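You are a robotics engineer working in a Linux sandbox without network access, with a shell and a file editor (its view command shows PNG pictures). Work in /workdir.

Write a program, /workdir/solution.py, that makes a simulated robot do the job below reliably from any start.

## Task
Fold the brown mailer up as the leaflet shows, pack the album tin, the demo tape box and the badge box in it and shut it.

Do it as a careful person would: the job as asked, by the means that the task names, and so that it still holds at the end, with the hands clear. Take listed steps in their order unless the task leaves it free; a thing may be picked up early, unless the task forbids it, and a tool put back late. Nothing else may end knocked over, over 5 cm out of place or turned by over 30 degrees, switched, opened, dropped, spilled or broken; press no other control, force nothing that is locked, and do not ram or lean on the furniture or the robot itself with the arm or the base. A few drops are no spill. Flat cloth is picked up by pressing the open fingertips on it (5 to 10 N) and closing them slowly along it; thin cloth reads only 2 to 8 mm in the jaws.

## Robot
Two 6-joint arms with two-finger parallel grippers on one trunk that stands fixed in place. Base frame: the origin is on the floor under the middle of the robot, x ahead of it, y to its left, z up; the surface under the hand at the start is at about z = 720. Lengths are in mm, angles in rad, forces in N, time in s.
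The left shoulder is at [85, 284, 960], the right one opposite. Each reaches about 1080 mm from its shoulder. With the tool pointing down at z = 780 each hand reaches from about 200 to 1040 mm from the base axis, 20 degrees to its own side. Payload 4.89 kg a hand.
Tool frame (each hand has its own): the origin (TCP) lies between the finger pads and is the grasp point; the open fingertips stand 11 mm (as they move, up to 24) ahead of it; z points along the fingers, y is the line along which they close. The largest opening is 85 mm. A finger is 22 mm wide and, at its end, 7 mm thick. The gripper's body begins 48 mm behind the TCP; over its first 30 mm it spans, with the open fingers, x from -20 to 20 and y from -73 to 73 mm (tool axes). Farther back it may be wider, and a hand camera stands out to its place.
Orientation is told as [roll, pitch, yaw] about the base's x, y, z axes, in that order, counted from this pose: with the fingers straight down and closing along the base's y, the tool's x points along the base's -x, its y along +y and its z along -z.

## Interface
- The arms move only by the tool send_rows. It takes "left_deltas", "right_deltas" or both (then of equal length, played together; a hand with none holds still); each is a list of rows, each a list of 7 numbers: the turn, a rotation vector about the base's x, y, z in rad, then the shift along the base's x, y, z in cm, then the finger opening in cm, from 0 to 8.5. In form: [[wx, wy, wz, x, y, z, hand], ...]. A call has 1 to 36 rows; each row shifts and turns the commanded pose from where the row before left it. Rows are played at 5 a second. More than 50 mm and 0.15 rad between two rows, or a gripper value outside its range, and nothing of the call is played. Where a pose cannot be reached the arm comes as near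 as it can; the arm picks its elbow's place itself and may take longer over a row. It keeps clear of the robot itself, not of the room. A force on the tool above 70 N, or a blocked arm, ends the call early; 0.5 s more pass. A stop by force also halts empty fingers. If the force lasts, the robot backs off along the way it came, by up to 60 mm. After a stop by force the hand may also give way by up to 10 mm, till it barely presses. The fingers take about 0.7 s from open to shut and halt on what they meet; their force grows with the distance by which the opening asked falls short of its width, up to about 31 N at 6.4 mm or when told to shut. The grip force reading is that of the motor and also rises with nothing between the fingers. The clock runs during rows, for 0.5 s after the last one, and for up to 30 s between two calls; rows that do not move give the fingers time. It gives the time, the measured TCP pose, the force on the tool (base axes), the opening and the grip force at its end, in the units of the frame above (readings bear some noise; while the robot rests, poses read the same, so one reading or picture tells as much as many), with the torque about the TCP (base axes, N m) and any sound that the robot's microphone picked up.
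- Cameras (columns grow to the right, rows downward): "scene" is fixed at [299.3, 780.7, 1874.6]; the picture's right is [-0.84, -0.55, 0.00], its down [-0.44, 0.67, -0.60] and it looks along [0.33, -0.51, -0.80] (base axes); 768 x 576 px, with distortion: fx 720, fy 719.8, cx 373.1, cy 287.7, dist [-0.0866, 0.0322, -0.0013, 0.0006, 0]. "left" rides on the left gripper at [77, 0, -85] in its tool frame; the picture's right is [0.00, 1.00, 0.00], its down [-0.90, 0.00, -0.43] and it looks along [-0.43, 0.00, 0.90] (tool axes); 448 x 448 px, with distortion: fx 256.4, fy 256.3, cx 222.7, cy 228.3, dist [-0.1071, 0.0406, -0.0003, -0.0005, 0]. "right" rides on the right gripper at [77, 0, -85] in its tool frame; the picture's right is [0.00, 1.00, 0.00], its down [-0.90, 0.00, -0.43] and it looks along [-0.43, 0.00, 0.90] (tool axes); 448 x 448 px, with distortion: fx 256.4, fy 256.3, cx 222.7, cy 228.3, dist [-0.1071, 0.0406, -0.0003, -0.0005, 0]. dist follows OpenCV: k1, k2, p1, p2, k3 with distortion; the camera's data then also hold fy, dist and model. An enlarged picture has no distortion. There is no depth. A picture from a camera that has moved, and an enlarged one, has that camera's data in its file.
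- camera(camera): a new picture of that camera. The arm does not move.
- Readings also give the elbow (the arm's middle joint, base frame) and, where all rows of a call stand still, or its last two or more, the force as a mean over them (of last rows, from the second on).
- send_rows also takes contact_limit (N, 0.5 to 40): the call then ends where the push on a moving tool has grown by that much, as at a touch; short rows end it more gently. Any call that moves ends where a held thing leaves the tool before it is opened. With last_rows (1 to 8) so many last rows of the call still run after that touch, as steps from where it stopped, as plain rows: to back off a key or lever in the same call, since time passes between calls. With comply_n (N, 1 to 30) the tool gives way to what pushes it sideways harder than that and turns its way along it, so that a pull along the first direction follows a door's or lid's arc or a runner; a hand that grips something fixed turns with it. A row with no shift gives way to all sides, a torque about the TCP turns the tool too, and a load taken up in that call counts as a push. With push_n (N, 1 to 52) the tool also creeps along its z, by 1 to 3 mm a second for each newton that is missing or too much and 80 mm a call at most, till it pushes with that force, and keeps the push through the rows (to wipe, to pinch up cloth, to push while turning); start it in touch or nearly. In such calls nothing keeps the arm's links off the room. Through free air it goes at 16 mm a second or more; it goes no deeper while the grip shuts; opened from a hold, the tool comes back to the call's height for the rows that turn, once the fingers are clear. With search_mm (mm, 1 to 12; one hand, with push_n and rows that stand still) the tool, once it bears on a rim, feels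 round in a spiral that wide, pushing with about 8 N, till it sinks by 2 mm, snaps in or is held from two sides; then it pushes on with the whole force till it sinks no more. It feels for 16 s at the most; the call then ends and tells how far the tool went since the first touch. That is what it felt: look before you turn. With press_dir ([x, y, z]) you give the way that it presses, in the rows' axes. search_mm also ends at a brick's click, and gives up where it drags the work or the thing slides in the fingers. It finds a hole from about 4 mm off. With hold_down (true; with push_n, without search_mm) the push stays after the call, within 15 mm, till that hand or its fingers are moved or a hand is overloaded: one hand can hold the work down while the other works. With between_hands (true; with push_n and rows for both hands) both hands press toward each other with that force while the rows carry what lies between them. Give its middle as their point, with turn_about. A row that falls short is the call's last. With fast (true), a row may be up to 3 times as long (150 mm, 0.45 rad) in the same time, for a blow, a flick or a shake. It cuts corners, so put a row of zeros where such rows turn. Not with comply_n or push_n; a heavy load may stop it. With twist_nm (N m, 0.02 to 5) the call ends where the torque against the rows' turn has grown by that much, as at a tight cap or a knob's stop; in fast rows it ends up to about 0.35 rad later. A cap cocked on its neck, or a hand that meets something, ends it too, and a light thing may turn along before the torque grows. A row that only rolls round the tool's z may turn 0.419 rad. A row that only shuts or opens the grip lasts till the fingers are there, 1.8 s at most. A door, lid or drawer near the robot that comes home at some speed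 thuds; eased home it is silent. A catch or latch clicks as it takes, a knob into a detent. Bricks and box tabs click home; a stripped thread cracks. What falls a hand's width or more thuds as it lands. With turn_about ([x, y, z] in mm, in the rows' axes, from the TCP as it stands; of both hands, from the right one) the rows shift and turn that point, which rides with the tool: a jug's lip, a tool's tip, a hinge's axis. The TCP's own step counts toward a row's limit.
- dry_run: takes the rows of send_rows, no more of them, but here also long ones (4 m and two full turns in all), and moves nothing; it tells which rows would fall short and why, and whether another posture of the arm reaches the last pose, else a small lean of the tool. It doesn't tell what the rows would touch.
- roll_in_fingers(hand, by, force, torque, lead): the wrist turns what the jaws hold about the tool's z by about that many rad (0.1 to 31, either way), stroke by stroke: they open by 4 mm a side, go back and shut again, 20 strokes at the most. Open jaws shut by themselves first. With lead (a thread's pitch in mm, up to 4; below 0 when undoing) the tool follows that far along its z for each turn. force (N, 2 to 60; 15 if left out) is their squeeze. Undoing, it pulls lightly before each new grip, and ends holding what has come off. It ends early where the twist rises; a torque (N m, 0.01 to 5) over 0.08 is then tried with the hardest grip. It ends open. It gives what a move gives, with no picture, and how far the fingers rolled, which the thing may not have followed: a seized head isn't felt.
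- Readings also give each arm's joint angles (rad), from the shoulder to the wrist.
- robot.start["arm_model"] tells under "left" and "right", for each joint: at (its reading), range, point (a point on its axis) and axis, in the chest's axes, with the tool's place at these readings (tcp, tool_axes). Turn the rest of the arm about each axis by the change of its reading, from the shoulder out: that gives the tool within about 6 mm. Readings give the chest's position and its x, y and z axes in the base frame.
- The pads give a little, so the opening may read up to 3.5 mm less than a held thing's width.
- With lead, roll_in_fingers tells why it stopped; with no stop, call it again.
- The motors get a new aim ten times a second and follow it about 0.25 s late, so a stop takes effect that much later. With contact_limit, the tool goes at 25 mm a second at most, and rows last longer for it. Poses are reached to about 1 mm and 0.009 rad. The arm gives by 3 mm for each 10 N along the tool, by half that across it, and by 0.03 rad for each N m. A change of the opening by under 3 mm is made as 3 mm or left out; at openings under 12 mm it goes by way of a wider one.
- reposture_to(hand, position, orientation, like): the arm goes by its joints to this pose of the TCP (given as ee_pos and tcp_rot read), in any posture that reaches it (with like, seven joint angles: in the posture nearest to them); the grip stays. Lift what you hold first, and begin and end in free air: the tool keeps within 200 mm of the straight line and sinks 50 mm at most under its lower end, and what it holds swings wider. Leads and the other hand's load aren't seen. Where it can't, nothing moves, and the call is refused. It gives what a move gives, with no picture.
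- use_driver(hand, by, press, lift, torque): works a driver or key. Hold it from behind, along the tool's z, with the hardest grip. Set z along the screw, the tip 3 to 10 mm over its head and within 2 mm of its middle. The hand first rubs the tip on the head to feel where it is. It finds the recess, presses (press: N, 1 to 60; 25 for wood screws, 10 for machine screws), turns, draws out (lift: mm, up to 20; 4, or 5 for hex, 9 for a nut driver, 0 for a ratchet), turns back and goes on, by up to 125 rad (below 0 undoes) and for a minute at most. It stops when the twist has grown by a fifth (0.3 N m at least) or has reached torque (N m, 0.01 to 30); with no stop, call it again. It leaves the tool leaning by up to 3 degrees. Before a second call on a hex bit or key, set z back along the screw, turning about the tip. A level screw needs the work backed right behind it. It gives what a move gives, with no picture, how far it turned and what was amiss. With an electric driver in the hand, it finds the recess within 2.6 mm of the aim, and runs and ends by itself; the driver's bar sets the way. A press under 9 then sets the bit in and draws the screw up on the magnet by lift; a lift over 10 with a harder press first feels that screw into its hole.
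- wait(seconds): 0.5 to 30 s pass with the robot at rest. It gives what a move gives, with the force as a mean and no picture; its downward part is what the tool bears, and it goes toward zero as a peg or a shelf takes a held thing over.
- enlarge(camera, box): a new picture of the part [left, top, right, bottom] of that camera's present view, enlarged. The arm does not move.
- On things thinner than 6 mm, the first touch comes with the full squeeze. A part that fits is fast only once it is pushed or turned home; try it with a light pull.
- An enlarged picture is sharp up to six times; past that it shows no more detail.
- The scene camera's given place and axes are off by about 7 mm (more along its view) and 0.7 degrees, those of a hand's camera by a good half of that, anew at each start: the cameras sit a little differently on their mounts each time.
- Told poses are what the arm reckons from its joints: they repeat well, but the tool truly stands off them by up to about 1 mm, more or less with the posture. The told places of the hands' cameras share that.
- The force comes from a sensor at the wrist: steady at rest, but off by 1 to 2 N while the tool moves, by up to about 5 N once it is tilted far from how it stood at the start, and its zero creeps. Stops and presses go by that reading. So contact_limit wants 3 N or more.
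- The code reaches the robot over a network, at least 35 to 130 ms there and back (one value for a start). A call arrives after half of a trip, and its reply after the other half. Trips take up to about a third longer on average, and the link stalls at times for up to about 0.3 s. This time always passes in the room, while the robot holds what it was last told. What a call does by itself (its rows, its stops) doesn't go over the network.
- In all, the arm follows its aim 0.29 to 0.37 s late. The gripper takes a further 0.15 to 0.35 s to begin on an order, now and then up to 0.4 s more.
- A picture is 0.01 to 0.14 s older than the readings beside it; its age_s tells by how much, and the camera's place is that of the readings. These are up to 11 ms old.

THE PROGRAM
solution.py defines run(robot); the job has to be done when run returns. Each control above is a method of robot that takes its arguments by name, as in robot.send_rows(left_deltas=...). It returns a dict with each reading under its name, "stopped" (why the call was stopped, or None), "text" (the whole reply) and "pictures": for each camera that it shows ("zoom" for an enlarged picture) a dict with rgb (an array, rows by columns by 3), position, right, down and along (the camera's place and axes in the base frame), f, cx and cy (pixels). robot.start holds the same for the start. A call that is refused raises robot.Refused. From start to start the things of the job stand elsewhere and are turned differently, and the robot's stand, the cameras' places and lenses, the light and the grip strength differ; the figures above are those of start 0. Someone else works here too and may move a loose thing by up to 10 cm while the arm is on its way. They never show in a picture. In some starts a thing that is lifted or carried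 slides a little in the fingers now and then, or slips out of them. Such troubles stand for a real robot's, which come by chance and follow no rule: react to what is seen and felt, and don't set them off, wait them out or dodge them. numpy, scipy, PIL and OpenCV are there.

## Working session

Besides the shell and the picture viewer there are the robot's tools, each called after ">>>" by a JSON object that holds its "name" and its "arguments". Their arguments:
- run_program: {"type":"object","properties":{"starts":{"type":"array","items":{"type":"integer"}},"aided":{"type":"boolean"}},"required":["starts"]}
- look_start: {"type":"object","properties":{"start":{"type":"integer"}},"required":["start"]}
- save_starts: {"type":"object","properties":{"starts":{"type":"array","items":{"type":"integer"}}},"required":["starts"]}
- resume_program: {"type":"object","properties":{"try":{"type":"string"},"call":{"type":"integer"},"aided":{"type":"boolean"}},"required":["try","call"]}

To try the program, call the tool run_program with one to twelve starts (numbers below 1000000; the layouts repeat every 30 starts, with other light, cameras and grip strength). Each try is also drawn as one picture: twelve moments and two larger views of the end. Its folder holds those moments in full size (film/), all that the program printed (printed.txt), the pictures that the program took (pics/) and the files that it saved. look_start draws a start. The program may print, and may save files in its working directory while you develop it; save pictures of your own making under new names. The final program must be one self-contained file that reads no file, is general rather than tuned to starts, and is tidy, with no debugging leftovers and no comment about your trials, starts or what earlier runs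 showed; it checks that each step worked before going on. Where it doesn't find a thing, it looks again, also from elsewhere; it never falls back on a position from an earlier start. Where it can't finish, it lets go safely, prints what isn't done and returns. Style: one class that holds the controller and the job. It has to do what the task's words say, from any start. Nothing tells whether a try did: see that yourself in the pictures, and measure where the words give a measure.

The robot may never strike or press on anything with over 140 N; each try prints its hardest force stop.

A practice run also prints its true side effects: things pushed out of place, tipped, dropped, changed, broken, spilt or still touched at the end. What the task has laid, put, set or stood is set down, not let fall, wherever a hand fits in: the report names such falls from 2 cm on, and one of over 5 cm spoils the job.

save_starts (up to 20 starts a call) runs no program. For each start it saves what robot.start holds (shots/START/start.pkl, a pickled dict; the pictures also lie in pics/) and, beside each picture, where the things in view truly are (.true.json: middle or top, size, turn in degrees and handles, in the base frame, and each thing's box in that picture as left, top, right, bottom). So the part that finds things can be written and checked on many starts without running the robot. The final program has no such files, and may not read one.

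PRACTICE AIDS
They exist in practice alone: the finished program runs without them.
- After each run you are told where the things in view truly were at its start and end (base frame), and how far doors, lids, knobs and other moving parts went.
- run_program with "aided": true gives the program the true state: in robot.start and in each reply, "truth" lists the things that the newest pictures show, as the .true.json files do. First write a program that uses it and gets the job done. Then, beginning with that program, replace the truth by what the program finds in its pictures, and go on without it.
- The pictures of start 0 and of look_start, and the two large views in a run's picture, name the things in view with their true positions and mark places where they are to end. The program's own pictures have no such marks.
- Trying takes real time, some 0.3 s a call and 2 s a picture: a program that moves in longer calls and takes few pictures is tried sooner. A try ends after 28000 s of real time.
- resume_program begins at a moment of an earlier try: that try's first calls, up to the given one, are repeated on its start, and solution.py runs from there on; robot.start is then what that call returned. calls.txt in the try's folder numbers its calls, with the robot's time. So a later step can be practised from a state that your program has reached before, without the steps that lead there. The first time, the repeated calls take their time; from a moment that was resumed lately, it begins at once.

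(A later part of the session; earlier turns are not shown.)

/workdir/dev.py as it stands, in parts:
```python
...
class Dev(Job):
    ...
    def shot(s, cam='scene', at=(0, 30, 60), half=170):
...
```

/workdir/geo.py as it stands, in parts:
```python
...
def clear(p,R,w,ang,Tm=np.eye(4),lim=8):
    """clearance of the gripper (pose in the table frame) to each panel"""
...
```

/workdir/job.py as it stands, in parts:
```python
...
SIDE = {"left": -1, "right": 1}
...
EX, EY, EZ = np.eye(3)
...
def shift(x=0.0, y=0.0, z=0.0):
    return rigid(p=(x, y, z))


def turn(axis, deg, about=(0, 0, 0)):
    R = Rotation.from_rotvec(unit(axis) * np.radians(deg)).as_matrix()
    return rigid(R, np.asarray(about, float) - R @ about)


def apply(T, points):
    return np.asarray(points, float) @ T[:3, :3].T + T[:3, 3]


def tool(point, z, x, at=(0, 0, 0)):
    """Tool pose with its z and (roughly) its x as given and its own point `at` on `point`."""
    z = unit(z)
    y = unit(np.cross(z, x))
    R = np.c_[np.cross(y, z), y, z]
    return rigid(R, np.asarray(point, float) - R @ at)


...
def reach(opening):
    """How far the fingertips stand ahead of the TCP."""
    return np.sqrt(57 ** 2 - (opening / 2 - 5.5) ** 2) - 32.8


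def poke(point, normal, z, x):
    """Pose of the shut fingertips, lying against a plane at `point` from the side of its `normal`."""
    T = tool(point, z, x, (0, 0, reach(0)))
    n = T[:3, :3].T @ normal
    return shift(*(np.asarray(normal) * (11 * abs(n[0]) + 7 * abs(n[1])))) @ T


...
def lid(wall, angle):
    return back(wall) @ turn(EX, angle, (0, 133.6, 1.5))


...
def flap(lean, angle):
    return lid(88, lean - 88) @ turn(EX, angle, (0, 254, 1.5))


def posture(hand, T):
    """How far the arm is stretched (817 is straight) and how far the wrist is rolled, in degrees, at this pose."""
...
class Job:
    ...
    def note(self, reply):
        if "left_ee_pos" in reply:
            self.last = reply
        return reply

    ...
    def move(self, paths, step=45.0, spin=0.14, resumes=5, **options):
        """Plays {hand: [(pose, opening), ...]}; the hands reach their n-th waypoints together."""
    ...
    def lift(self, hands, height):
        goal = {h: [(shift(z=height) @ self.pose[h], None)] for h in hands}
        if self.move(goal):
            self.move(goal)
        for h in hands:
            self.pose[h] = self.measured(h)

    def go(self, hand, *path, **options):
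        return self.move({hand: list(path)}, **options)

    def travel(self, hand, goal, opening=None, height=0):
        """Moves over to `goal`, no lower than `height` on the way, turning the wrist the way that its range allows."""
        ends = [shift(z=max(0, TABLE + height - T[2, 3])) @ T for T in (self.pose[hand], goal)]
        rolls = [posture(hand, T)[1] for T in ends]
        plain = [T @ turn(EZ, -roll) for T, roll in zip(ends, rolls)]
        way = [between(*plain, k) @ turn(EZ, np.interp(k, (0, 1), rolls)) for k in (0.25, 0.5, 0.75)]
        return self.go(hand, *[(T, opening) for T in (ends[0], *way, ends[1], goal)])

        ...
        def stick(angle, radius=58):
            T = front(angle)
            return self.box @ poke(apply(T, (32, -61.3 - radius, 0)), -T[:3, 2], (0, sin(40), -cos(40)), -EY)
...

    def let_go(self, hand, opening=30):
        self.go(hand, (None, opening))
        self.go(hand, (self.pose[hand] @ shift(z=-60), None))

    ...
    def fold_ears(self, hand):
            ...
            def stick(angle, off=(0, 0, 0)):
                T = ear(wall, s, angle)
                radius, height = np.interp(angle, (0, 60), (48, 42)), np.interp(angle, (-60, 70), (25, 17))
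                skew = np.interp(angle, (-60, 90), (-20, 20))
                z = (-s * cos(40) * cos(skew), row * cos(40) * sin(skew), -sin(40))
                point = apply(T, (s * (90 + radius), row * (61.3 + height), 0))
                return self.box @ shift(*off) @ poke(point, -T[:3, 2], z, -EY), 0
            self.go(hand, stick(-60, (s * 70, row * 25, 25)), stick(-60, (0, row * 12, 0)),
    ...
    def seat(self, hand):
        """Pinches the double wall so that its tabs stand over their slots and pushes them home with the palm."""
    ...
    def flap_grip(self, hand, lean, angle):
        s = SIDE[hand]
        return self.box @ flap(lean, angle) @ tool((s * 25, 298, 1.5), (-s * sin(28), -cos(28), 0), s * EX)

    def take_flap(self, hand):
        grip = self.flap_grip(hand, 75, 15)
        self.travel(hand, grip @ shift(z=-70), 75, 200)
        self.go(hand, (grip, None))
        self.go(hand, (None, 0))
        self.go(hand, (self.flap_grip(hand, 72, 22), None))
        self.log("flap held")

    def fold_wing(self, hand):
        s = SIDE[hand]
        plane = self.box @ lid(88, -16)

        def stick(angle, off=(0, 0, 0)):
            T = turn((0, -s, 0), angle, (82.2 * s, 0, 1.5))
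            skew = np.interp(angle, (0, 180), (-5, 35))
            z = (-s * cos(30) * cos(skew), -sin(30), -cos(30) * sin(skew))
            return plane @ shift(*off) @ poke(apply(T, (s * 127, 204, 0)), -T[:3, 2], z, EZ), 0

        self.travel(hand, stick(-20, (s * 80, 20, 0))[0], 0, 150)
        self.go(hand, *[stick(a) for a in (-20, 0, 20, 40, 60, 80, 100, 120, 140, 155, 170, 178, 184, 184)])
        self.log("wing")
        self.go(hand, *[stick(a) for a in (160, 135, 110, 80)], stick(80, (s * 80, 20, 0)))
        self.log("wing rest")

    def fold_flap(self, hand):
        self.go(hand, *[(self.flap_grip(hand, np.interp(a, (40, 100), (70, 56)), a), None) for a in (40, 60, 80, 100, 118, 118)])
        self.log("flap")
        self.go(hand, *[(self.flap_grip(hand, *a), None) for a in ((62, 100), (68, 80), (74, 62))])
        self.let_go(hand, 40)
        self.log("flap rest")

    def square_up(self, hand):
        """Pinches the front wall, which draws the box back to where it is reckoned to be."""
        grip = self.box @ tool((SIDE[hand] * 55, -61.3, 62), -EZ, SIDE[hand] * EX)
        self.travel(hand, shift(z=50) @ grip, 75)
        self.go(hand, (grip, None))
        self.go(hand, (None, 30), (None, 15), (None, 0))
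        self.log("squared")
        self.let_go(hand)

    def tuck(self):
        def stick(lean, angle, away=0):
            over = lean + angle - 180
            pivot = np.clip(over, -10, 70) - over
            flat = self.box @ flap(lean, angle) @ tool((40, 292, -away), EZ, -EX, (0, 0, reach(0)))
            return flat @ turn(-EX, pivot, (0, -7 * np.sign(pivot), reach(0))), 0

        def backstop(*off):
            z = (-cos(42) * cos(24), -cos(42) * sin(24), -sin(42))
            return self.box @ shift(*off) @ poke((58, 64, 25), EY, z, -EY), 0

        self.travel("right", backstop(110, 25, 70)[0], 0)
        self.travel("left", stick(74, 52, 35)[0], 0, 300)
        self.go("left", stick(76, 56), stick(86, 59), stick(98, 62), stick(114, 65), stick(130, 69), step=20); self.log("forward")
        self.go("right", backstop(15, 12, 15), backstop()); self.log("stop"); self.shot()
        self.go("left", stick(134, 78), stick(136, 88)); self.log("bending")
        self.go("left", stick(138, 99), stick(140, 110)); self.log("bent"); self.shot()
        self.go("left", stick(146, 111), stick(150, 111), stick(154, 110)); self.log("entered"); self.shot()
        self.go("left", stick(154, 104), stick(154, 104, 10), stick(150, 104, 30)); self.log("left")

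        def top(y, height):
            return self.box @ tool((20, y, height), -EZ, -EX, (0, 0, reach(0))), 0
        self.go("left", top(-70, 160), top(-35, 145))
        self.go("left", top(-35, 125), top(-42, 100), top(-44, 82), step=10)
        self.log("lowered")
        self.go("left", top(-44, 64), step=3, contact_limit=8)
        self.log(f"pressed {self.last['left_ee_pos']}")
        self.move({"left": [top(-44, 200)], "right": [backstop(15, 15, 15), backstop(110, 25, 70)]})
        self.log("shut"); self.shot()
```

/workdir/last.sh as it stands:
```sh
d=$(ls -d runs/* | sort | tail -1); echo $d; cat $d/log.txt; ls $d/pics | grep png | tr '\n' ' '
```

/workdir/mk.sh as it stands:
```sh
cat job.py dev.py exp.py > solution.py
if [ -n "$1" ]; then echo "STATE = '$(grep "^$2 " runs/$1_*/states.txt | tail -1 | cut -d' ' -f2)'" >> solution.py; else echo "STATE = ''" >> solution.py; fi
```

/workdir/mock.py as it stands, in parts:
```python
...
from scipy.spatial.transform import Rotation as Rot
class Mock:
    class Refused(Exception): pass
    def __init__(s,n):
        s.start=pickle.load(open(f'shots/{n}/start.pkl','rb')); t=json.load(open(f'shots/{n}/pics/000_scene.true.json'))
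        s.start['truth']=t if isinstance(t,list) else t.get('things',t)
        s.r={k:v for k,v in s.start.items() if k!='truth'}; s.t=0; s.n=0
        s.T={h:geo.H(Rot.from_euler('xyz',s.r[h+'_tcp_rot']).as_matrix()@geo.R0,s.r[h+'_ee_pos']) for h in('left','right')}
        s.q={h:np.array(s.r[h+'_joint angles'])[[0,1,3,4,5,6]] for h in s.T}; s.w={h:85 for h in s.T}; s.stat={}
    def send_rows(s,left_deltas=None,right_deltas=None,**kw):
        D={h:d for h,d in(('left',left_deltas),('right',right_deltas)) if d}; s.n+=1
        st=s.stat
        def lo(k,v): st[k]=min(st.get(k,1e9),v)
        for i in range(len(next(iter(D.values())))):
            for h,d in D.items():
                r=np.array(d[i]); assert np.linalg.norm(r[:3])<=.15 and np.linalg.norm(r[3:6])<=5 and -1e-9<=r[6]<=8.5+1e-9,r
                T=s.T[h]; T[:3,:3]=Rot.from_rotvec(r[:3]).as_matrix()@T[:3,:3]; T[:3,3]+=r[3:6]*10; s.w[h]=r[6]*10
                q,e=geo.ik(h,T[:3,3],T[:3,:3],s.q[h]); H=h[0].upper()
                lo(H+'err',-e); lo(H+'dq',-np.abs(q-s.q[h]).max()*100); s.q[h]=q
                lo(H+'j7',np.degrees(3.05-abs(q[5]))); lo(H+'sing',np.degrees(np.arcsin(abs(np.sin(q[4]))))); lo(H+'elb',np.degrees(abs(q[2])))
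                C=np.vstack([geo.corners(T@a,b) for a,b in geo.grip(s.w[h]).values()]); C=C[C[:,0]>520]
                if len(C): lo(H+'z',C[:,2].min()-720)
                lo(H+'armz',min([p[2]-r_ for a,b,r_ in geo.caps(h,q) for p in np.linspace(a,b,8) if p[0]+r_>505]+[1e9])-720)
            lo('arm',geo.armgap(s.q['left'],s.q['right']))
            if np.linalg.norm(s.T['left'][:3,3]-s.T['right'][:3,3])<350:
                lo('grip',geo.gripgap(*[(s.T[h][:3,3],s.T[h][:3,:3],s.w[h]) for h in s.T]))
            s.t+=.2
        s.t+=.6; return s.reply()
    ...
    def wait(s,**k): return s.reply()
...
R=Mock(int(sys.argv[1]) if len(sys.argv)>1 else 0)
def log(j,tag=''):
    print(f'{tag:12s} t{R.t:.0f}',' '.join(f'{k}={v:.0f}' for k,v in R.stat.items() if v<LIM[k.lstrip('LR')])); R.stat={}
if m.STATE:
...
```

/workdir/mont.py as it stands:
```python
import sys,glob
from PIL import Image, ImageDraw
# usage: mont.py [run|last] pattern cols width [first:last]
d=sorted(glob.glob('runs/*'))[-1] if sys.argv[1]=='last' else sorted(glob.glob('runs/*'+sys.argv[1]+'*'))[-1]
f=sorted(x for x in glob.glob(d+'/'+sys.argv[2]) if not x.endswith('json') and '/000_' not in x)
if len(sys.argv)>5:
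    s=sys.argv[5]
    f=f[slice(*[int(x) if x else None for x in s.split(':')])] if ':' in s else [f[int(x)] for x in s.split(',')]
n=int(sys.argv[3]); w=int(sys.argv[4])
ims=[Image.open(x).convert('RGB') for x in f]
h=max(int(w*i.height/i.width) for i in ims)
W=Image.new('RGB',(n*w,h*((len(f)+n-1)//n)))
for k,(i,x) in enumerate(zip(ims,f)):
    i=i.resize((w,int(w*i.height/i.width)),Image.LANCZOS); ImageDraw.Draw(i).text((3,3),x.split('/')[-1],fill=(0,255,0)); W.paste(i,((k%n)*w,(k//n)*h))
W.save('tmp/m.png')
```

```bash
cd /workdir && sh last.sh | grep -v STOP | cut -c1-200; python3 mont.py last 'pics/*zoom.png' 2 500
```

```text
runs/030_start0
#77 palm t168 RF[6,-9,31] Rerr15 Rw9.2 M[-0,-1,1],-87,0 demo [277,156,8],-162,0 badge[308,285,8],-79,0 Ri=109 Rt=71 F=87
   | heard: click, click
#79 palm open t171 M[1,-1,1],-87,0 Ri=93 Rt=86 B=89 F=89
#80 seated t172 Rerr2 M[1,-1,1],-87,0
#88 gripped t186 Rw52.7 M[1,-1,1],-87,0 album[342,-16,8],43,0
#90 lifted [0.1, -0.3, -1.1] t188 Rw52.7 M[1,-1,1],-87,0 album[342,-17,118],43,0
#94 set t196 Rw52.7 M[1,-1,1],-87,0 album[-1,4,11],3,0
#102 gripped t209 Rw55.1 M[1,-1,1],-87,0
#104 lifted [0.2, 0.2, -0.9] t211 Rw55.1 M[1,-1,1],-87,0 demo [277,157,118],-162,0
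#108 set t219 Rw55.1 M[1,-1,1],-87,0 demo [-1,5,27],-177,0
#116 gripped t231 RF[-1,-0,3] Rw64.9 M[1,-1,1],-87,0
#118 lifted [-0.3, 0.4, -0.5] t234 Rw64.9 M[1,-1,1],-87,0 badge[309,285,117],-79,0
#122 set t241 Rw64.9 M[1,-1,1],-87,0 badge[190,-11,9],-79,3
#129 gripped t254 Rw45.2 M[1,-1,1],-87,0
#131 lifted [0.4, 0.0, -1.0] t256 Rw45.2 M[1,-1,1],-87,0 badge[190,-11,118],-79,0
#135 set t266 Rw45.2 M[1,-1,1],-87,0 badge[-1,5,43],-177,0
#138 packed t268 M[1,-1,1],-87,0
#145 flap held t282 LF[-0,-2,4] M[0,8,3],-87,1 album[-2,13,12],2,1 demo [-2,14,28],-178,1 badge[-2,14,44],-178,1 tk=16
#147 wing t289 LF[-3,3,3] Lerr2 RF[3,-7,2] Rerr2 M[1,10,8],-87,6 album[-3,16,17],3,6 demo [-2,18,32],-177,6 badge[-2,20,48],-178,6 tk=15 rw=172 lid=-4
#148 wing rest t291 LF[-2,-1,4] RF[-1,-2,-2] M[-0,11,1],-87,0 album[-3,16,11],2,0 demo [-2,16,27],-178,0 badge[-2,16,43],-178,0 tk=17 lid=-12 rw=91
#155 flap held t306 M[-0,14,1],-87,0 album[-3,18,11],3,0 demo [-2,19,27],-177,0 badge[-2,19,43],-178,0 tk=16 lid=-12
#157 wing t312 LF[-4,-5,3] RF[1,2,3] Rerr3 M[1,16,3],-88,2 album[-2,20,13],2,2 demo [-2,22,29],-178,2 badge[-2,22,45],-179,2 lw=172 lid=-9
#158 wing rest t314 Lerr2 RF[2,-1,3] Rerr2 M[1,16,1],-87,0 album[-3,21,11],2,0 demo [-2,22,27],-178,0 badge[-2,22,43],-178,0 tk=15 lid=-11 lw=90
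#159 flap t317 RF[-1,2,10] Rerr7 M[0,20,1],-87,0 album[-3,23,11],2,0 demo [-3,24,27],-178,0 badge[-3,24,43],-178,0 tk=111 lid=-27 B=91
#162 flap rest t323 Lerr2 M[-0,19,1],-87,0 tk=55 lid=-11
#166 squared t330 Lerr2 M[-2,2,2],-87,0 album[-6,6,11],3,0 demo [-5,6,27],-177,0 badge[-5,6,43],-178,0 lid=1
#172 forward t345 Lerr2 M[10,26,1],-73,0 album[3,26,11],15,0 demo [3,27,27],-166,0 badge[3,27,43],-166,0 rw=71 tk=65
#173 stop t346 M[-26,11,1],-70,0 album[-28,13,11],17,0 demo [-27,13,27],-163,0 badge[-26,14,43],-164,0 Ri=95 Rt=85 lw=89
#176 bending t348 Lerr2 M[-26,11,1],-70,0
#177 bent t350 LF[-2,-1,2] Lerr2 M[-26,11,1],-70,0
#179 entered t351 LF[-2,-1,2] Lerr2 M[-26,11,1],-70,0
#181 left t352 LF[-1,-1,2] Lerr2 M[-26,11,1],-70,0
#183 lowered t357 Lerr2 M[-26,11,1],-70,0 B=90 tk=114 lid=3
#184 pressed [596.4, 234.9, 818.4] t359 M[-26,11,1],-70,0 F=90 tk=119 lid=4
#185 shut t361 M[-26,11,1],-70,0 tk=66 lid=-1
#189 later t372 M[-26,11,1],-70,0
110_right.png 113_right.png 126_right.png 129_right.png 142_right.png 145_right.png 160_right.png 172_right.png 174_right.png 200_right.png 207_right.png 213_scene.png 214_zoom.png 217_zoom.png 219_zo
```

```bash
cd /workdir && python3 mont.py last 'pics/*[te].png' 4 330 && cp tmp/m.png tmp/m1.png && python3 mont.py last 'pics/*zoom.png' 2 450; ls runs/030_start0/film
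```

```text
00_159s.png
01_177s.png
02_187s.png
03_209s.png
04_221s.png
05_246s.png
06_260s.png
07_291s.png
08_308s.png
09_345s.png
10_346s.png
11_372s.png
```

View /workdir/tmp/m1.png

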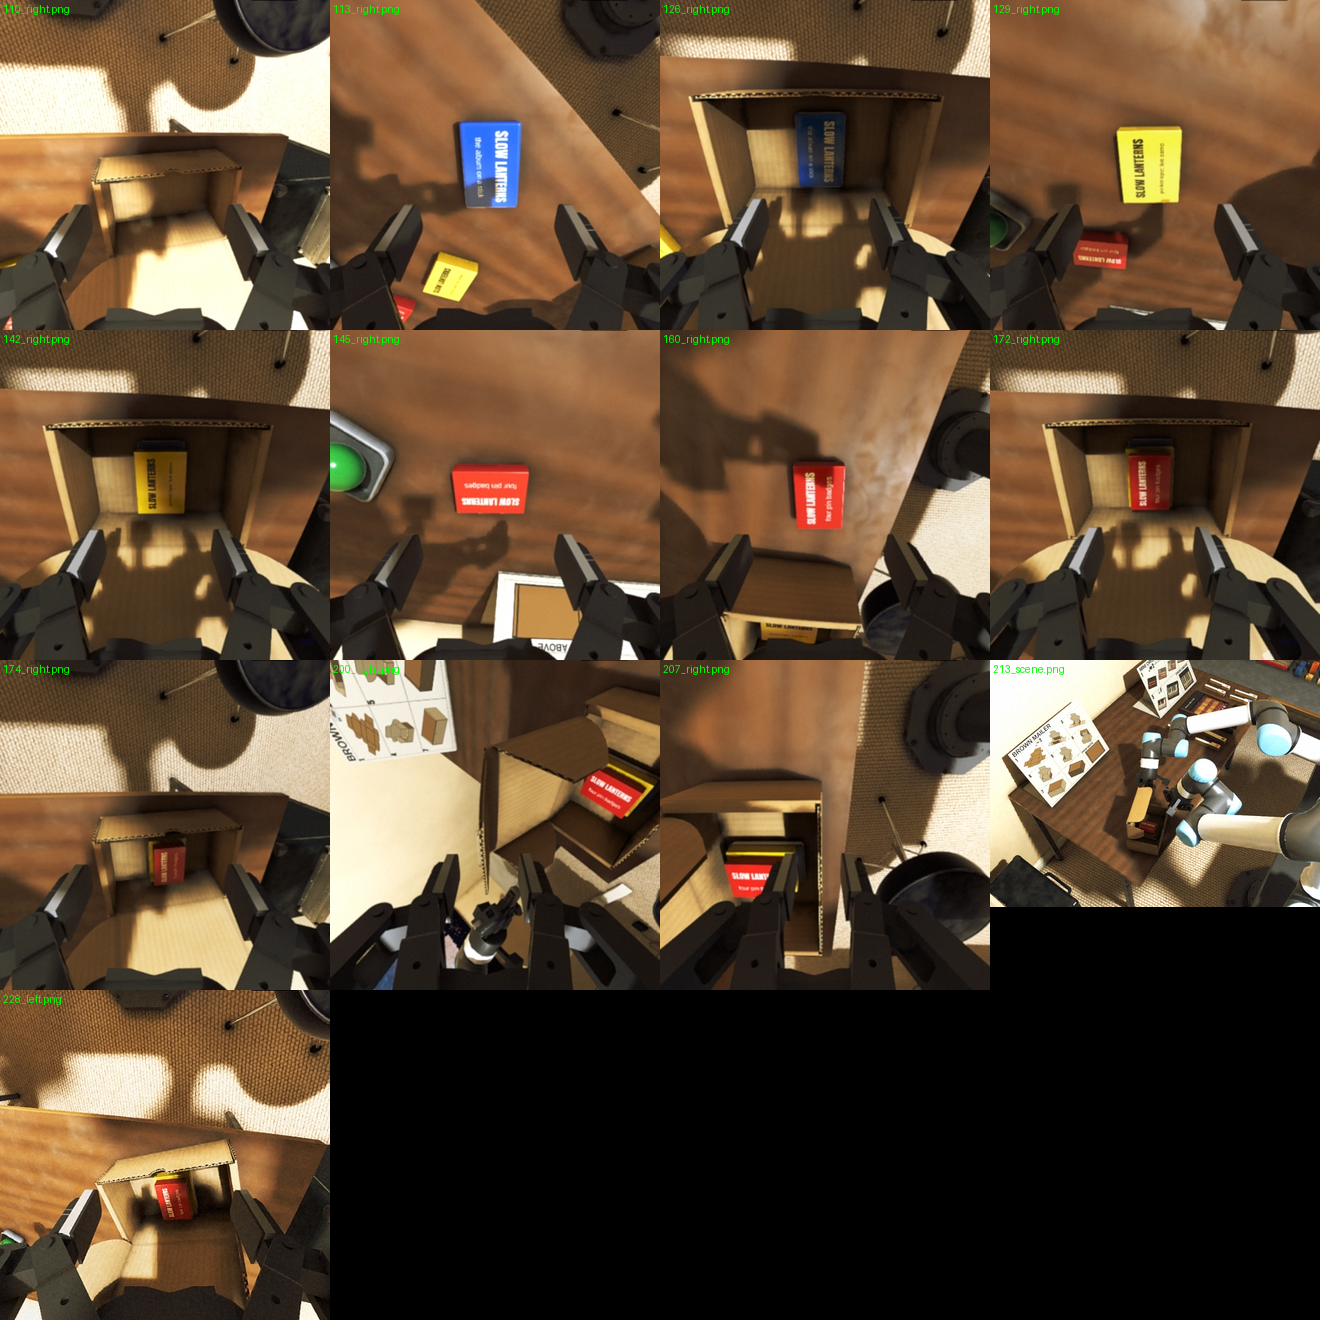

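View /workdir/tmp/m.png

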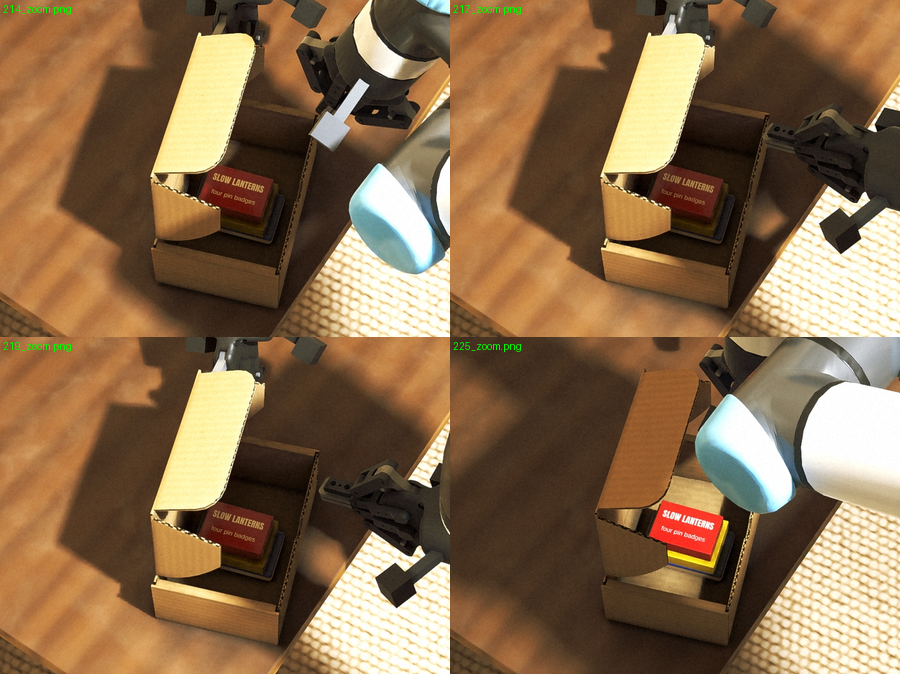

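```bash
cd /workdir
python3 - <<'E'
s=open('mock.py').read()
s=s.replace("                lo(H+'armz'","""                if ANG and JOB and np.linalg.norm(T[:3,3]-JOB[0].box[:3,3])<420:
                    Tb=np.linalg.inv(JOB[0].box)@T
                    for k,v in geo.clear(Tb[:3,3],Tb[:3,:3],s.w[h],ANG,lim=5).items():
                        if k!='table': s.hit.setdefault(H+':'+k,set()).add(v[1].strip('+-'))
                lo(H+'armz'""")
s=s.replace("s.stat={}\n    def send","s.stat={}; s.hit={}\n    def send")
s=s.replace("class Mock:","""JOB=[]; ANG={}
BOX=dict(F=89,B=88,lid=-11,lfe=90,rfe=90,lbe=90,rbe=90,Lo=90,Ro=90,Lt=83,Rt=83,Li=96,Ri=96)
STAGE={'seated':BOX,'flap held':dict(tk=16),'flap rest':dict(tk=55,lid=0),'forward':dict(lid=42,tk=69),'bent':dict(lid=52,tk=110),'entered':dict(lid=66,tk=108),'lowered':dict(lid=90,tk=90)}
class Mock:""")
s=s.replace("""LIM[k.lstrip('LR')])); R.stat={}""","""LIM[k.lstrip('LR')]),' '.join(k+'('+','.join(v)+')' for k,v in R.hit.items())); R.stat={}; R.hit={}
    JOB[:]=[j]
    if len(sys.argv)>2:
        ANG.update(STAGE.get(tag,{}))
        if tag=='wing': ANG['lw' if 'rw' in ANG else 'rw']=90""")
open('mock.py','w').write(s)
s=open('job.py').read()
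s=s.replace('''    def square_up(self, hand):''','''    def rest(self, hand, opening=None):
        """Takes the hand to its waiting place beside the box."""
        return self.travel(hand, self.box @ tool((SIDE[hand] * 235, -50, 170), -EZ, -EY), opening)

    def square_up(self, hand):''')
s=s.replace('''        self.travel("right", backstop(110, 25, 70)[0], 0)
''','''        self.rest("right", 0)
        self.travel("right", backstop(130, 25, 80)[0], 0)
''')
s=s.replace('''self.travel("left", stick(74, 52, 35)[0], 0, 300)
        self.go("left", stick(76, 56), stick(86, 59)''','''self.travel("left", stick(78, 52, 35)[0], 0, 280)
        self.go("left", stick(78, 56), stick(86, 59)''')
open('job.py','w').write(s)
E
cat > exp.py <<'E'


def run(robot):
    j = Dev(robot)
    j.rest('left', 75)
    j.seat('right'); j.lift(['right'], 85); j.rest('right', 0); j.log('rest')
    j.take_flap('left'); j.fold_wing('right')
    j.let_go('left', 60); j.rest('left', 0); j.log('rest')
    j.take_flap('right'); j.fold_wing('left'); j.rest('left')
    j.fold_flap('right')
    j.square_up('right')
    j.tuck()
    j.travel('left', j.box @ tool((0, -60, 170), -EZ, -EY), 85); j.shot('left')
    j.note(robot.wait(seconds=5)); j.log('later')
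E
sh mk.sh 025 72; python3 mock.py 0 c
```

```text
palm         t5 Rz=-7 
palm open    t8 Rz=-6 
seated       t9  
rest         t12  R:Ri(pad)
flap held    t18  L:tk(inn)
wing         t24  R:rw(inn,pad) R:lid(pad) R:tk(knu)
wing rest    t26  R:rw(pad,knu)
rest         t31  L:tk(back,palm,pad)
flap held    t38  R:tk(inn,knu)
wing         t44  L:lw(inn,pad) L:lid(pad) L:tk(knu)
wing rest    t46  L:lw(pad,knu)
flap         t51 Rarmz=10 R:tk(pad,inn,cpl,knu,back) R:lid(back,pad) R:rw(body0)
flap rest    t55  R:lid(pad) R:tk(pad) R:rw(body0)
squared      t60  R:tk(knu,cpl,pad) R:F(pad)
forward      t74  L:tk(back,knu,cpl,pad)
stop         t76  R:B(pad) R:rbe(inn) R:Ro(inn)
bending      t77  L:tk(pad)
bent         t78  L:tk(knu,pad)
entered      t80  L:tk(pad)
left         t81  L:tk(pad)
lowered      t85  L:lid(knu,pad) L:tk(back,pad)
pressed [np.float64(595.1070195956577), np.float64(234.724627230219), np.float64(807.9340285895511)] t87  L:lid(pad) L:tk(back,pad)
shut         t89  R:B(pad)
later        t93  
```

```bash
cd /workdir && python3 - <<'E'
s=open('job.py').read()
s=s.replace('''    def let_go(self, hand, opening=30):
        self.go(hand, (None, opening))
        self.go(hand, (self.pose[hand] @ shift(z=-60), None))''','''    def let_go(self, hand, opening=30, away=60):
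        self.go(hand, (None, opening))
        self.go(hand, (self.pose[hand] @ shift(z=-away), None))''')
s=s.replace('''((62, 100), (68, 80), (74, 62))])
        self.let_go(hand, 40)''','''((64, 100), (73, 80), (82, 60))])
        self.let_go(hand, 40, 100)''')
open('job.py','w').write(s)
E
sh mk.sh 025 72; python3 mock.py 0 c | tail -13
```

```text
flap         t51 Rarmz=10 R:tk(inn,back,cpl,pad,knu) R:lid(pad,back) R:rw(body0)
flap rest    t55  R:lid(pad) R:tk(pad) R:rw(body0)
squared      t60  R:F(pad)
forward      t74  L:tk(back,cpl,knu,pad)
stop         t76  R:B(pad) R:rbe(inn) R:Ro(inn)
bending      t77  L:tk(pad)
bent         t79  L:tk(knu,pad)
entered      t80  L:tk(pad)
left         t81  L:tk(pad)
lowered      t86  L:lid(knu,pad) L:tk(back,pad)
pressed [np.float64(595.1070195956577), np.float64(234.724627230219), np.float64(807.9340285895511)] t87  L:lid(pad) L:tk(back,pad)
shut         t89  R:B(pad)
later        t93  
```

>>> {"name": "resume_program", "arguments": {"try": "025_start0", "call": 72, "aided": true}}

```text
start 0: the program ran to its end; ended at 278 s after 58 calls; force stops 0; side effects: band box flap is still touched; picture: runs/031_start0/film.png
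truly, at the start (base frame, mm): brown mailer middle [718.0, 236.0, 721.0], turned -103.0 degrees; album tin middle [639.0, -85.0, 728.0], turned 43.0 degrees; brown mailer inside top [721.0, 235.0, 723.0], turned -103.0 degrees; demo tape box middle [808.0, -11.0, 728.0], turned -162.0 degrees; badge box middle [939.0, -36.0, 728.0], turned -79.0 degrees; brown mailer left front ear middle [651.0, 373.0, 721.0], turned to -0.0 degrees (shut 90.0, open 0.0); red-dot key middle [678.0, -305.0, 730.0], turned -87.0 degrees; brown mailer front wall middle [623.0, 259.0, 721.0], turned to 0.0 degrees (shut 90.0, open 0.0); brown mailer right inner wall middle [669.0, 33.0, 721.0], turned to 0.0 degrees (shut 90.0, open 0.0); black-dot key middle [673.0, -370.0, 730.0], turned -92.0 degrees; brown mailer right wall top middle [678.0, 71.0, 721.0], turned to 0.0 degrees (shut 90.0, open 0.0); brown mailer left outer wall middle [748.0, 362.0, 721.0], turned to 0.0 degrees (shut 90.0, open 0.0); purple-dot key middle [848.0, -305.0, 730.0], turned -88.0 degrees; brown mailer right front ear middle [596.0, 144.0, 721.0], turned to -0.0 degrees (shut 90.0, open 0.0); brown mailer left wall top middle [757.0, 401.0, 721.0], turned to 0.0 degrees (shut 90.0, open 0.0); brown mailer left inner wall middle [766.0, 439.0, 721.0], turned to 0.0 degrees (shut 90.0, open 0.0)
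truly, at the end (base frame, mm): brown mailer middle [651.0, 259.0, 721.0], turned -90.0 degrees; album tin middle [639.0, -85.0, 728.0], turned 43.0 degrees; brown mailer inside top [655.0, 259.0, 723.0], turned -90.0 degrees; demo tape box middle [808.0, -11.0, 728.0], turned -162.0 degrees; badge box middle [939.0, -36.0, 728.0], turned -79.0 degrees; brown mailer tuck flap middle [615.0, 259.0, 884.0], turned to 74.7 degrees (shut 90.0, open 0.0); brown mailer lid middle [679.0, 259.0, 845.0], turned to 32.7 degrees (shut 90.0, open 0.0); brown mailer right lid wing middle [656.0, 177.0, 830.0], turned to 90.2 degrees (shut 90.0, open 0.0); brown mailer left lid wing middle [656.0, 342.0, 830.0], turned to 88.7 degrees (shut 90.0, open 0.0); brown mailer front wall middle [589.0, 259.0, 758.0], turned to 89.9 degrees (shut 90.0, open 0.0); brown mailer right wall top middle [651.0, 169.0, 795.0], turned to 85.5 degrees (shut 90.0, open 0.0); brown mailer left wall top middle [651.0, 349.0, 795.0], turned to 83.2 degrees (shut 90.0, open 0.0); brown mailer right outer wall middle [651.0, 166.0, 758.0], turned to 89.6 degrees (shut 90.0, open 0.0); brown mailer right inner wall middle [651.0, 173.0, 759.0], turned to 94.0 degrees (shut 90.0, open 0.0); brown mailer left front ear middle [618.0, 349.0, 757.0], turned to 89.6 degrees (shut 90.0, open 0.0); brown mailer left inner wall middle [651.0, 345.0, 759.0], turned to 96.2 degrees (shut 90.0, open 0.0)
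truly, parts that move: brown mailer left front ear turns from 90 (shut) to 0 (open) degrees: -0 at the start, -0 to 89.6 on the way, 89.6 at the end; brown mailer front wall turns from 90 (shut) to 0 (open) degrees: 0 at the start, 0 to 90.7 on the way, 89.9 at the end; brown mailer right inner wall turns from 90 (shut) to 0 (open) degrees: 0 at the start, 0 to 109.9 on the way, 94 at the end; brown mailer right wall top turns from 90 (shut) to 0 (open) degrees: 0 at the start, 0 to 86 on the way, 85.5 at the end; brown mailer left outer wall turns from 90 (shut) to 0 (open) degrees: 0 at the start, 0 to 89.7 on the way, 89.7 at the end; brown mailer right front ear turns from 90 (shut) to 0 (open) degrees: -0 at the start, -0 to 89.6 on the way, 89.6 at the end; brown mailer left wall top turns from 90 (shut) to 0 (open) degrees: 0 at the start, 0 to 83.3 on the way, 83.2 at the end; brown mailer left inner wall turns from 90 (shut) to 0 (open) degrees: 0 at the start, 0 to 96.2 on the way, 96.2 at the end
```

```bash
cd /workdir && sh last.sh | grep -v STOP | cut -c1-200; python3 mont.py last 'pics/*[mt].png' 3 400
```

```text
runs/031_start0
#77 palm t168 RF[7,-8,30] Rerr15 Rw9.2 M[-0,-1,1],-87,0 demo [277,156,8],-162,0 badge[308,285,8],-79,0 Ri=109 Rt=71 F=87
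   | heard: click, click
#79 palm open t172 RF[-0,-1,3] M[1,-1,1],-87,0 Ri=93 Rt=86 B=89 F=89
#80 seated t173 M[1,-1,1],-87,0
#82 rest t177 M[1,-1,1],-87,0
#86 flap held t184 LF[-1,-1,3] M[1,10,3],-87,2 tk=15 lid=-9
#88 wing t191 LF[-3,2,3] Lerr2 RF[3,-6,1] M[-0,12,8],-87,6 tk=14 rw=172 lid=-2
#89 wing rest t193 LF[-2,-1,4] M[-0,12,3],-87,2 tk=15 lid=-9 rw=91
#92 rest t200 M[-0,15,1],-87,0 lid=-11
#96 flap held t209 M[0,24,2],-87,0 tk=11 lid=-7
#98 wing t215 LF[-2,-3,1] RF[2,1,3] Rerr2 M[1,23,2],-87,0 lw=172 B=90
#99 wing rest t217 RF[2,0,3] M[0,24,1],-87,0 lw=89
#101 flap t223 RF[-1,4,15] Rerr10 M[0,26,1],-87,0 tk=107 lid=-22 B=91
#104 flap rest t228 M[-0,13,1],-87,0 tk=54 lid=-9
#107 squared t235 M[-2,1,2],-87,0 F=90 lid=-10
#113 forward t252 LF[1,-1,3] M[-1,0,1],-88,0 tk=77 lid=35
#114 stop t253 M[-1,1,1],-88,0 tk=79
#117 bending t255 LF[-2,-2,4] M[0,2,1],-87,0 album[342,-17,8],43,0 tk=93 lid=41
#118 bent t256 LF[-1,-3,4] M[-1,3,1],-87,0 tk=111 lid=44
#120 entered t258 LF[-2,-2,2] M[-1,2,1],-88,0 tk=61 lid=20
#122 left t259 LF[-2,-1,2] M[-1,2,1],-88,0
#124 lowered t264 LF[-1,-7,15] Lerr6 RF[-1,5,-3] Rerr2 M[-2,1,11],-89,9 tk=115 B=86 lid=40
#125 pressed [596.5, 235.0, 830.8] t266 LF[1,-2,4] Rerr3 M[-2,1,11],-89,9 tk=117 B=88 lid=38
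#126 shut t268 Rerr3 M[-0,13,1],-90,0 tk=66 lid=20 B=89
#130 later t278 Rerr3 M[-1,13,1],-90,0 tk=75 lid=33
147_scene.png 148_zoom.png 151_zoom.png 153_zoom.png 160_zoom.png 162_left.png 
```

View /workdir/tmp/m.png

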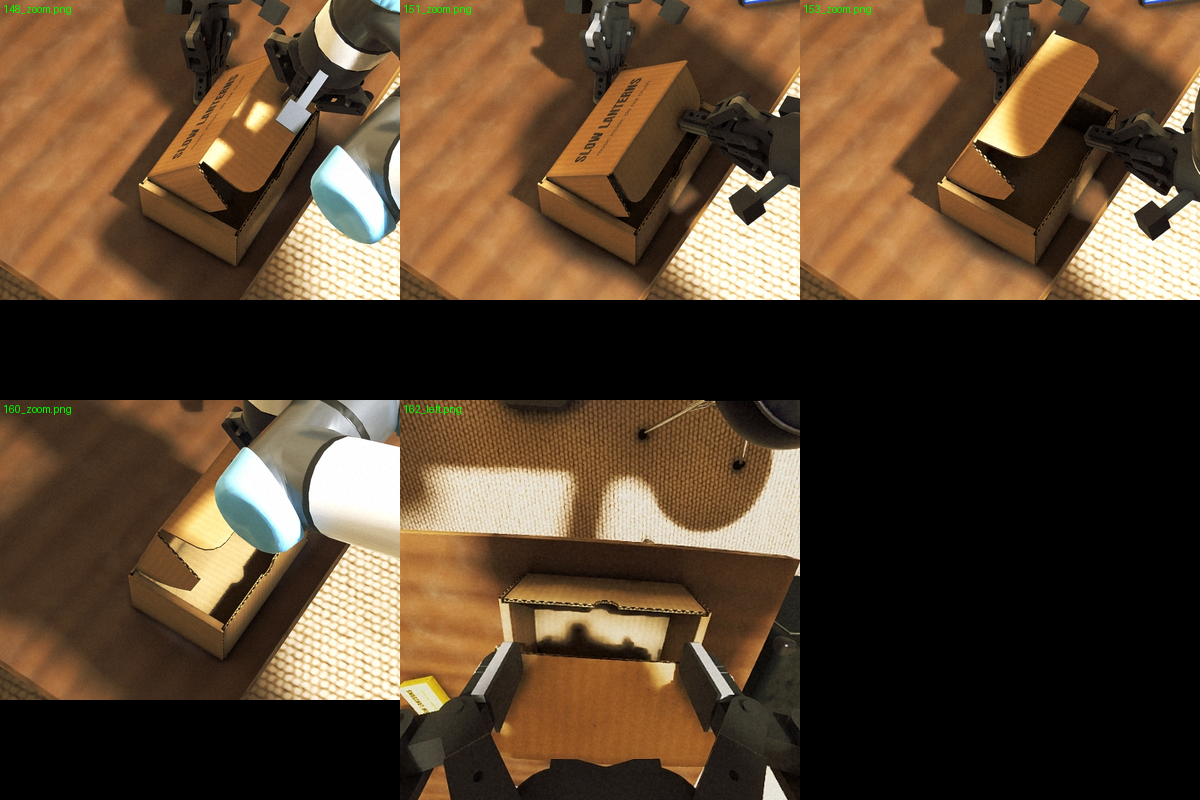

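```bash
cd /workdir
python3 - <<'E'
s=open('job.py').read()
a=s.index('    def tuck(self):')
s=s[:a]+'''    def tuck(self):
        def pusher(lean, angle, away=0):
            over = lean + angle - 180
            pivot = np.clip(over, -10, 70) - over
            flat = self.box @ flap(lean, angle) @ tool((-12, 290, -away), EZ, -EX, (0, 0, reach(0)))
            return flat @ turn(-EX, pivot, (0, -7 * np.sign(pivot), reach(0))), 0

        def presser(lean, off=(0, 0, 0)):
            T = lid(89, lean - 89)
            z = (-0.7, np.interp(lean, (125, 180), (-0.2, 0)), -0.7)
            return self.box @ shift(*off) @ poke(apply(T, (28, 222, 0)), -T[:3, 2], z, -T[:3, 2]), 0

        self.rest("right", 0)
        self.travel("right", presser(118, (130, 15, 60))[0], 0)
        self.travel("left", pusher(76, 52, 35)[0], 0, 280)
        self.go("left", pusher(76, 56), pusher(86, 61), pusher(98, 66), pusher(110, 72), pusher(122, 78), step=20); self.log("forward")
        self.go("right", presser(112, (15, 0, 15)), presser(120), presser(128)); self.log("stop"); self.shot()
        way = ((132, 82), (135, 91), (138, 101), (140, 110))
        self.move({"left": [pusher(*w) for w in way], "right": [presser(w[0]) for w in way]}); self.log("bent"); self.shot()
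        way = ((145, 112), (150, 111), (155, 109))
        self.move({"left": [pusher(*w) for w in way], "right": [presser(w[0]) for w in way]}); self.log("entered"); self.shot()
        self.go("left", pusher(155, 102), pusher(153, 100, 12), pusher(150, 100, 60)); self.log("left")
        self.go("right", *[presser(lean) for lean in range(160, 179, 3)])
        self.log("lowered")
        self.go("right", presser(180, (0, 0, -14)), step=3, contact_limit=8)
        self.log(f"pressed {self.last['right_ee_pos']}")
        self.lift(["right"], 90)
        self.log("shut"); self.shot()
'''
s=s.replace('''        grip = self.flap_grip(hand, 75, 15)''','''        grip = self.flap_grip(hand, 77, 13)''').replace('''        self.go(hand, (self.flap_grip(hand, 72, 22), None))
''','').replace("plane = self.box @ lid(88, -16)","plane = self.box @ lid(88, -11)").replace("(40, 100), (70, 56))","(30, 100), (76, 57))").replace("for a in (40, 60, 80, 100, 118, 118)","for a in (30, 45, 60, 80, 100, 118, 118)").replace("((64, 100), (73, 80), (82, 60))","((63, 100), (70, 80), (77, 58))").replace("170, 178, 184, 184)","170, 177, 181, 181)")
open('job.py','w').write(s)
s=open('exp.py').read()
s=s.replace("    j.travel('left', j.box @ tool((0, -60, 170)","    j.rest('right'); j.travel('left', j.box @ tool((0, -40, 170)")
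open('exp.py','w').write(s)
E
sh mk.sh 025 72; python3 mock.py 0 c | tail -13
```

```text
wing rest    t44  L:lw(knu,pad)
flap         t50 Rarmz=7 R:tk(knu,pad,cpl,back) R:lid(pad,back) R:rw(body0)
flap rest    t54  R:lid(pad) R:tk(pad) R:rw(body0)
squared      t59  R:tk(pad,cpl) R:F(pad)
forward      t75 Rj7=10 L:tk(knu,pad,cpl)
stop         t77 Rerr=-35 Rj7=-0 R:lid(pad)
bent         t79 Rj7=6 L:tk(knu,pad) R:lid(pad) R:tk(inn)
entered      t80  L:tk(pad) R:lid(pad,inn) R:tk(knu,inn) R:rw(inn)
left         t82  L:tk(pad)
lowered      t84  R:lid(knu,pad,inn) R:tk(knu,cpl) R:rw(inn)
pressed [np.float64(614.5483553212164), np.float64(210.78538631159108), np.float64(805.9910768696434)] t86  R:lid(pad)
shut         t87  
later        t95  
```

```bash
cd /workdir && python3 - <<'E'
from job import *
import geo
for name,xf in (('up',lambda n:EZ),('mix',lambda n:n+0.6*EZ),('mix2',lambda n:n+EZ*1.5),('-Y',lambda n:-EY)):
  for zy in (-0.2,-0.32):
    print(name,zy)
    for l,a in ((112,72),(122,78),(140,110),(155,109),(180,90)):
        T=lid(89,l-89); z=(-0.7, np.interp(l,(125,180),(zy,0)), -0.7)
        P=poke(apply(T,(28,222,0)),-T[:3,2],z,xf(-T[:3,2]))
        ang=dict(F=89,B=89,lid=l-89,tk=a,lw=90,rw=90,lfe=90,rfe=90,lbe=90,rbe=90,Lo=90,Ro=90,Lt=83,Rt=83,Li=96,Ri=96)
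        print('  ',l,[np.round(posture('right',shift(x,y,720)@turn(EZ,-90)@P)).tolist() for x,y in ((640,260),(690,300))],geo.clear(P[:3,3],P[:3,:3],0,ang,lim=10))
E
```

```text
up -0.2
   112 [[713.0, 104.0], [777.0, 105.0]] {'lid': (-2.5, 'cpl-'), 'tk': (-1.9, 'cpl-'), 'rw': (2.5, 'cpl-')}
   122 [[701.0, 104.0], [766.0, 106.0]] {'lid': (0.3, 'pad-'), 'tk': (4.4, 'cpl-'), 'rw': (5.8, 'cpl-')}
   140 [[670.0, 111.0], [735.0, 112.0]] {'lid': (1.4, 'pad-')}
   155 [[647.0, 118.0], [712.0, 119.0]] {'lid': (0.5, 'pad-')}
   180 [[620.0, 128.0], [686.0, 129.0]] {'lid': (1.0, 'pad+')}
up -0.32
   112 [[739.0, 91.0], [803.0, 92.0]] {'lid': (0.2, 'back-'), 'tk': (3.6, 'knu-'), 'rw': (3.7, 'cpl-')}
   122 [[727.0, 91.0], [791.0, 93.0]] {'lid': (0.6, 'pad-'), 'tk': (9.9, 'knu-'), 'rw': (9.1, 'cpl-')}
   140 [[688.0, 102.0], [753.0, 103.0]] {'lid': (0.7, 'pad-')}
   155 [[657.0, 112.0], [722.0, 113.0]] {'lid': (0.2, 'pad-')}
   180 [[620.0, 128.0], [686.0, 129.0]] {'lid': (1.0, 'pad+')}
mix -0.2
   112 [[716.0, 163.0], [781.0, 164.0]] {'lid': (0.8, 'pad-'), 'tk': (6.9, 'inn-')}
   122 [[703.0, 155.0], [768.0, 157.0]] {'lid': (0.3, 'pad-')}
   140 [[671.0, 147.0], [736.0, 148.0]] {'lid': (0.3, 'pad-')}
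   155 [[647.0, 140.0], [712.0, 141.0]] {'lid': (0.9, 'pad-')}
   180 [[620.0, 128.0], [686.0, 129.0]] {'lid': (1.0, 'pad+')}
mix -0.32
   112 [[743.0, 152.0], [807.0, 153.0]] {'lid': (0.6, 'pad-')}
   122 [[730.0, 143.0], [794.0, 145.0]] {'lid': (0.9, 'pad-')}
   140 [[689.0, 137.0], [753.0, 139.0]] {'lid': (1.2, 'pad-')}
   155 [[657.0, 134.0], [722.0, 135.0]] {'lid': (1.3, 'pad-')}
   180 [[620.0, 128.0], [686.0, 129.0]] {'lid': (1.0, 'pad+')}
mix2 -0.2
   112 [[716.0, 141.0], [781.0, 142.0]] {'lid': (0.7, 'pad-'), 'tk': (3.4, 'cpl-')}
   122 [[703.0, 136.0], [768.0, 137.0]] {'lid': (1.1, 'pad-'), 'tk': (7.4, 'knu-')}
   140 [[671.0, 134.0], [736.0, 135.0]] {'lid': (1.8, 'pad-')}
   155 [[647.0, 132.0], [712.0, 133.0]] {'lid': (1.5, 'pad-')}
   180 [[620.0, 128.0], [686.0, 129.0]] {'lid': (1.0, 'pad+')}
mix2 -0.32
   112 [[743.0, 127.0], [806.0, 129.0]] {'lid': (1.0, 'pad-'), 'tk': (5.4, 'knu-')}
   122 [[729.0, 122.0], [793.0, 124.0]] {'lid': (0.6, 'pad-')}
   140 [[689.0, 124.0], [753.0, 125.0]] {'lid': (1.0, 'pad-')}
   155 [[657.0, 126.0], [722.0, 127.0]] {'lid': (1.3, 'pad-')}
   180 [[620.0, 128.0], [686.0, 129.0]] {'lid': (1.0, 'pad+')}
-Y -0.2
   112 [[716.0, 25.0], [781.0, 26.0]] {'lid': (0.5, 'pad-')}
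   122 [[703.0, 25.0], [768.0, 27.0]] {'lid': (1.1, 'pad-')}
   140 [[671.0, 30.0], [736.0, 31.0]] {'lid': (0.6, 'pad-')}
   155 [[646.0, 33.0], [712.0, 34.0]] {'lid': (0.6, 'pad-')}
   180 [[621.0, 38.0], [686.0, 39.0]] {'lid': (0.0, 'pad-')}
-Y -0.32
   112 [[743.0, 18.0], [807.0, 19.0]] {'lid': (1.1, 'pad-')}
   122 [[730.0, 18.0], [794.0, 20.0]] {'lid': (1.5, 'pad-')}
   140 [[689.0, 24.0], [753.0, 26.0]] {'lid': (0.9, 'pad-')}
   155 [[657.0, 30.0], [722.0, 31.0]] {'lid': (0.8, 'pad-')}
   180 [[621.0, 38.0], [686.0, 39.0]] {'lid': (0.0, 'pad-')}
```

```bash
cd /workdir && python3 - <<'E'
s=open('job.py').read()
s=s.replace("(125, 180), (-0.2, 0))","(125, 180), (-0.25, 0))").replace("-T[:3, 2], z, -T[:3, 2]), 0","-T[:3, 2], z, -EY), 0")
open('job.py','w').write(s)
E
sh mk.sh 025 72; python3 mock.py 0 | tail -13
```

```text
wing rest    t44  
flap         t50 Rarmz=7 
flap rest    t54  
squared      t59  
forward      t73  
stop         t75  
bent         t77  
entered      t78  
left         t79  
lowered      t81  
pressed [np.float64(614.5483553212164), np.float64(210.78538631159108), np.float64(803.1626497448972)] t83  
shut         t84  
later        t91  
```

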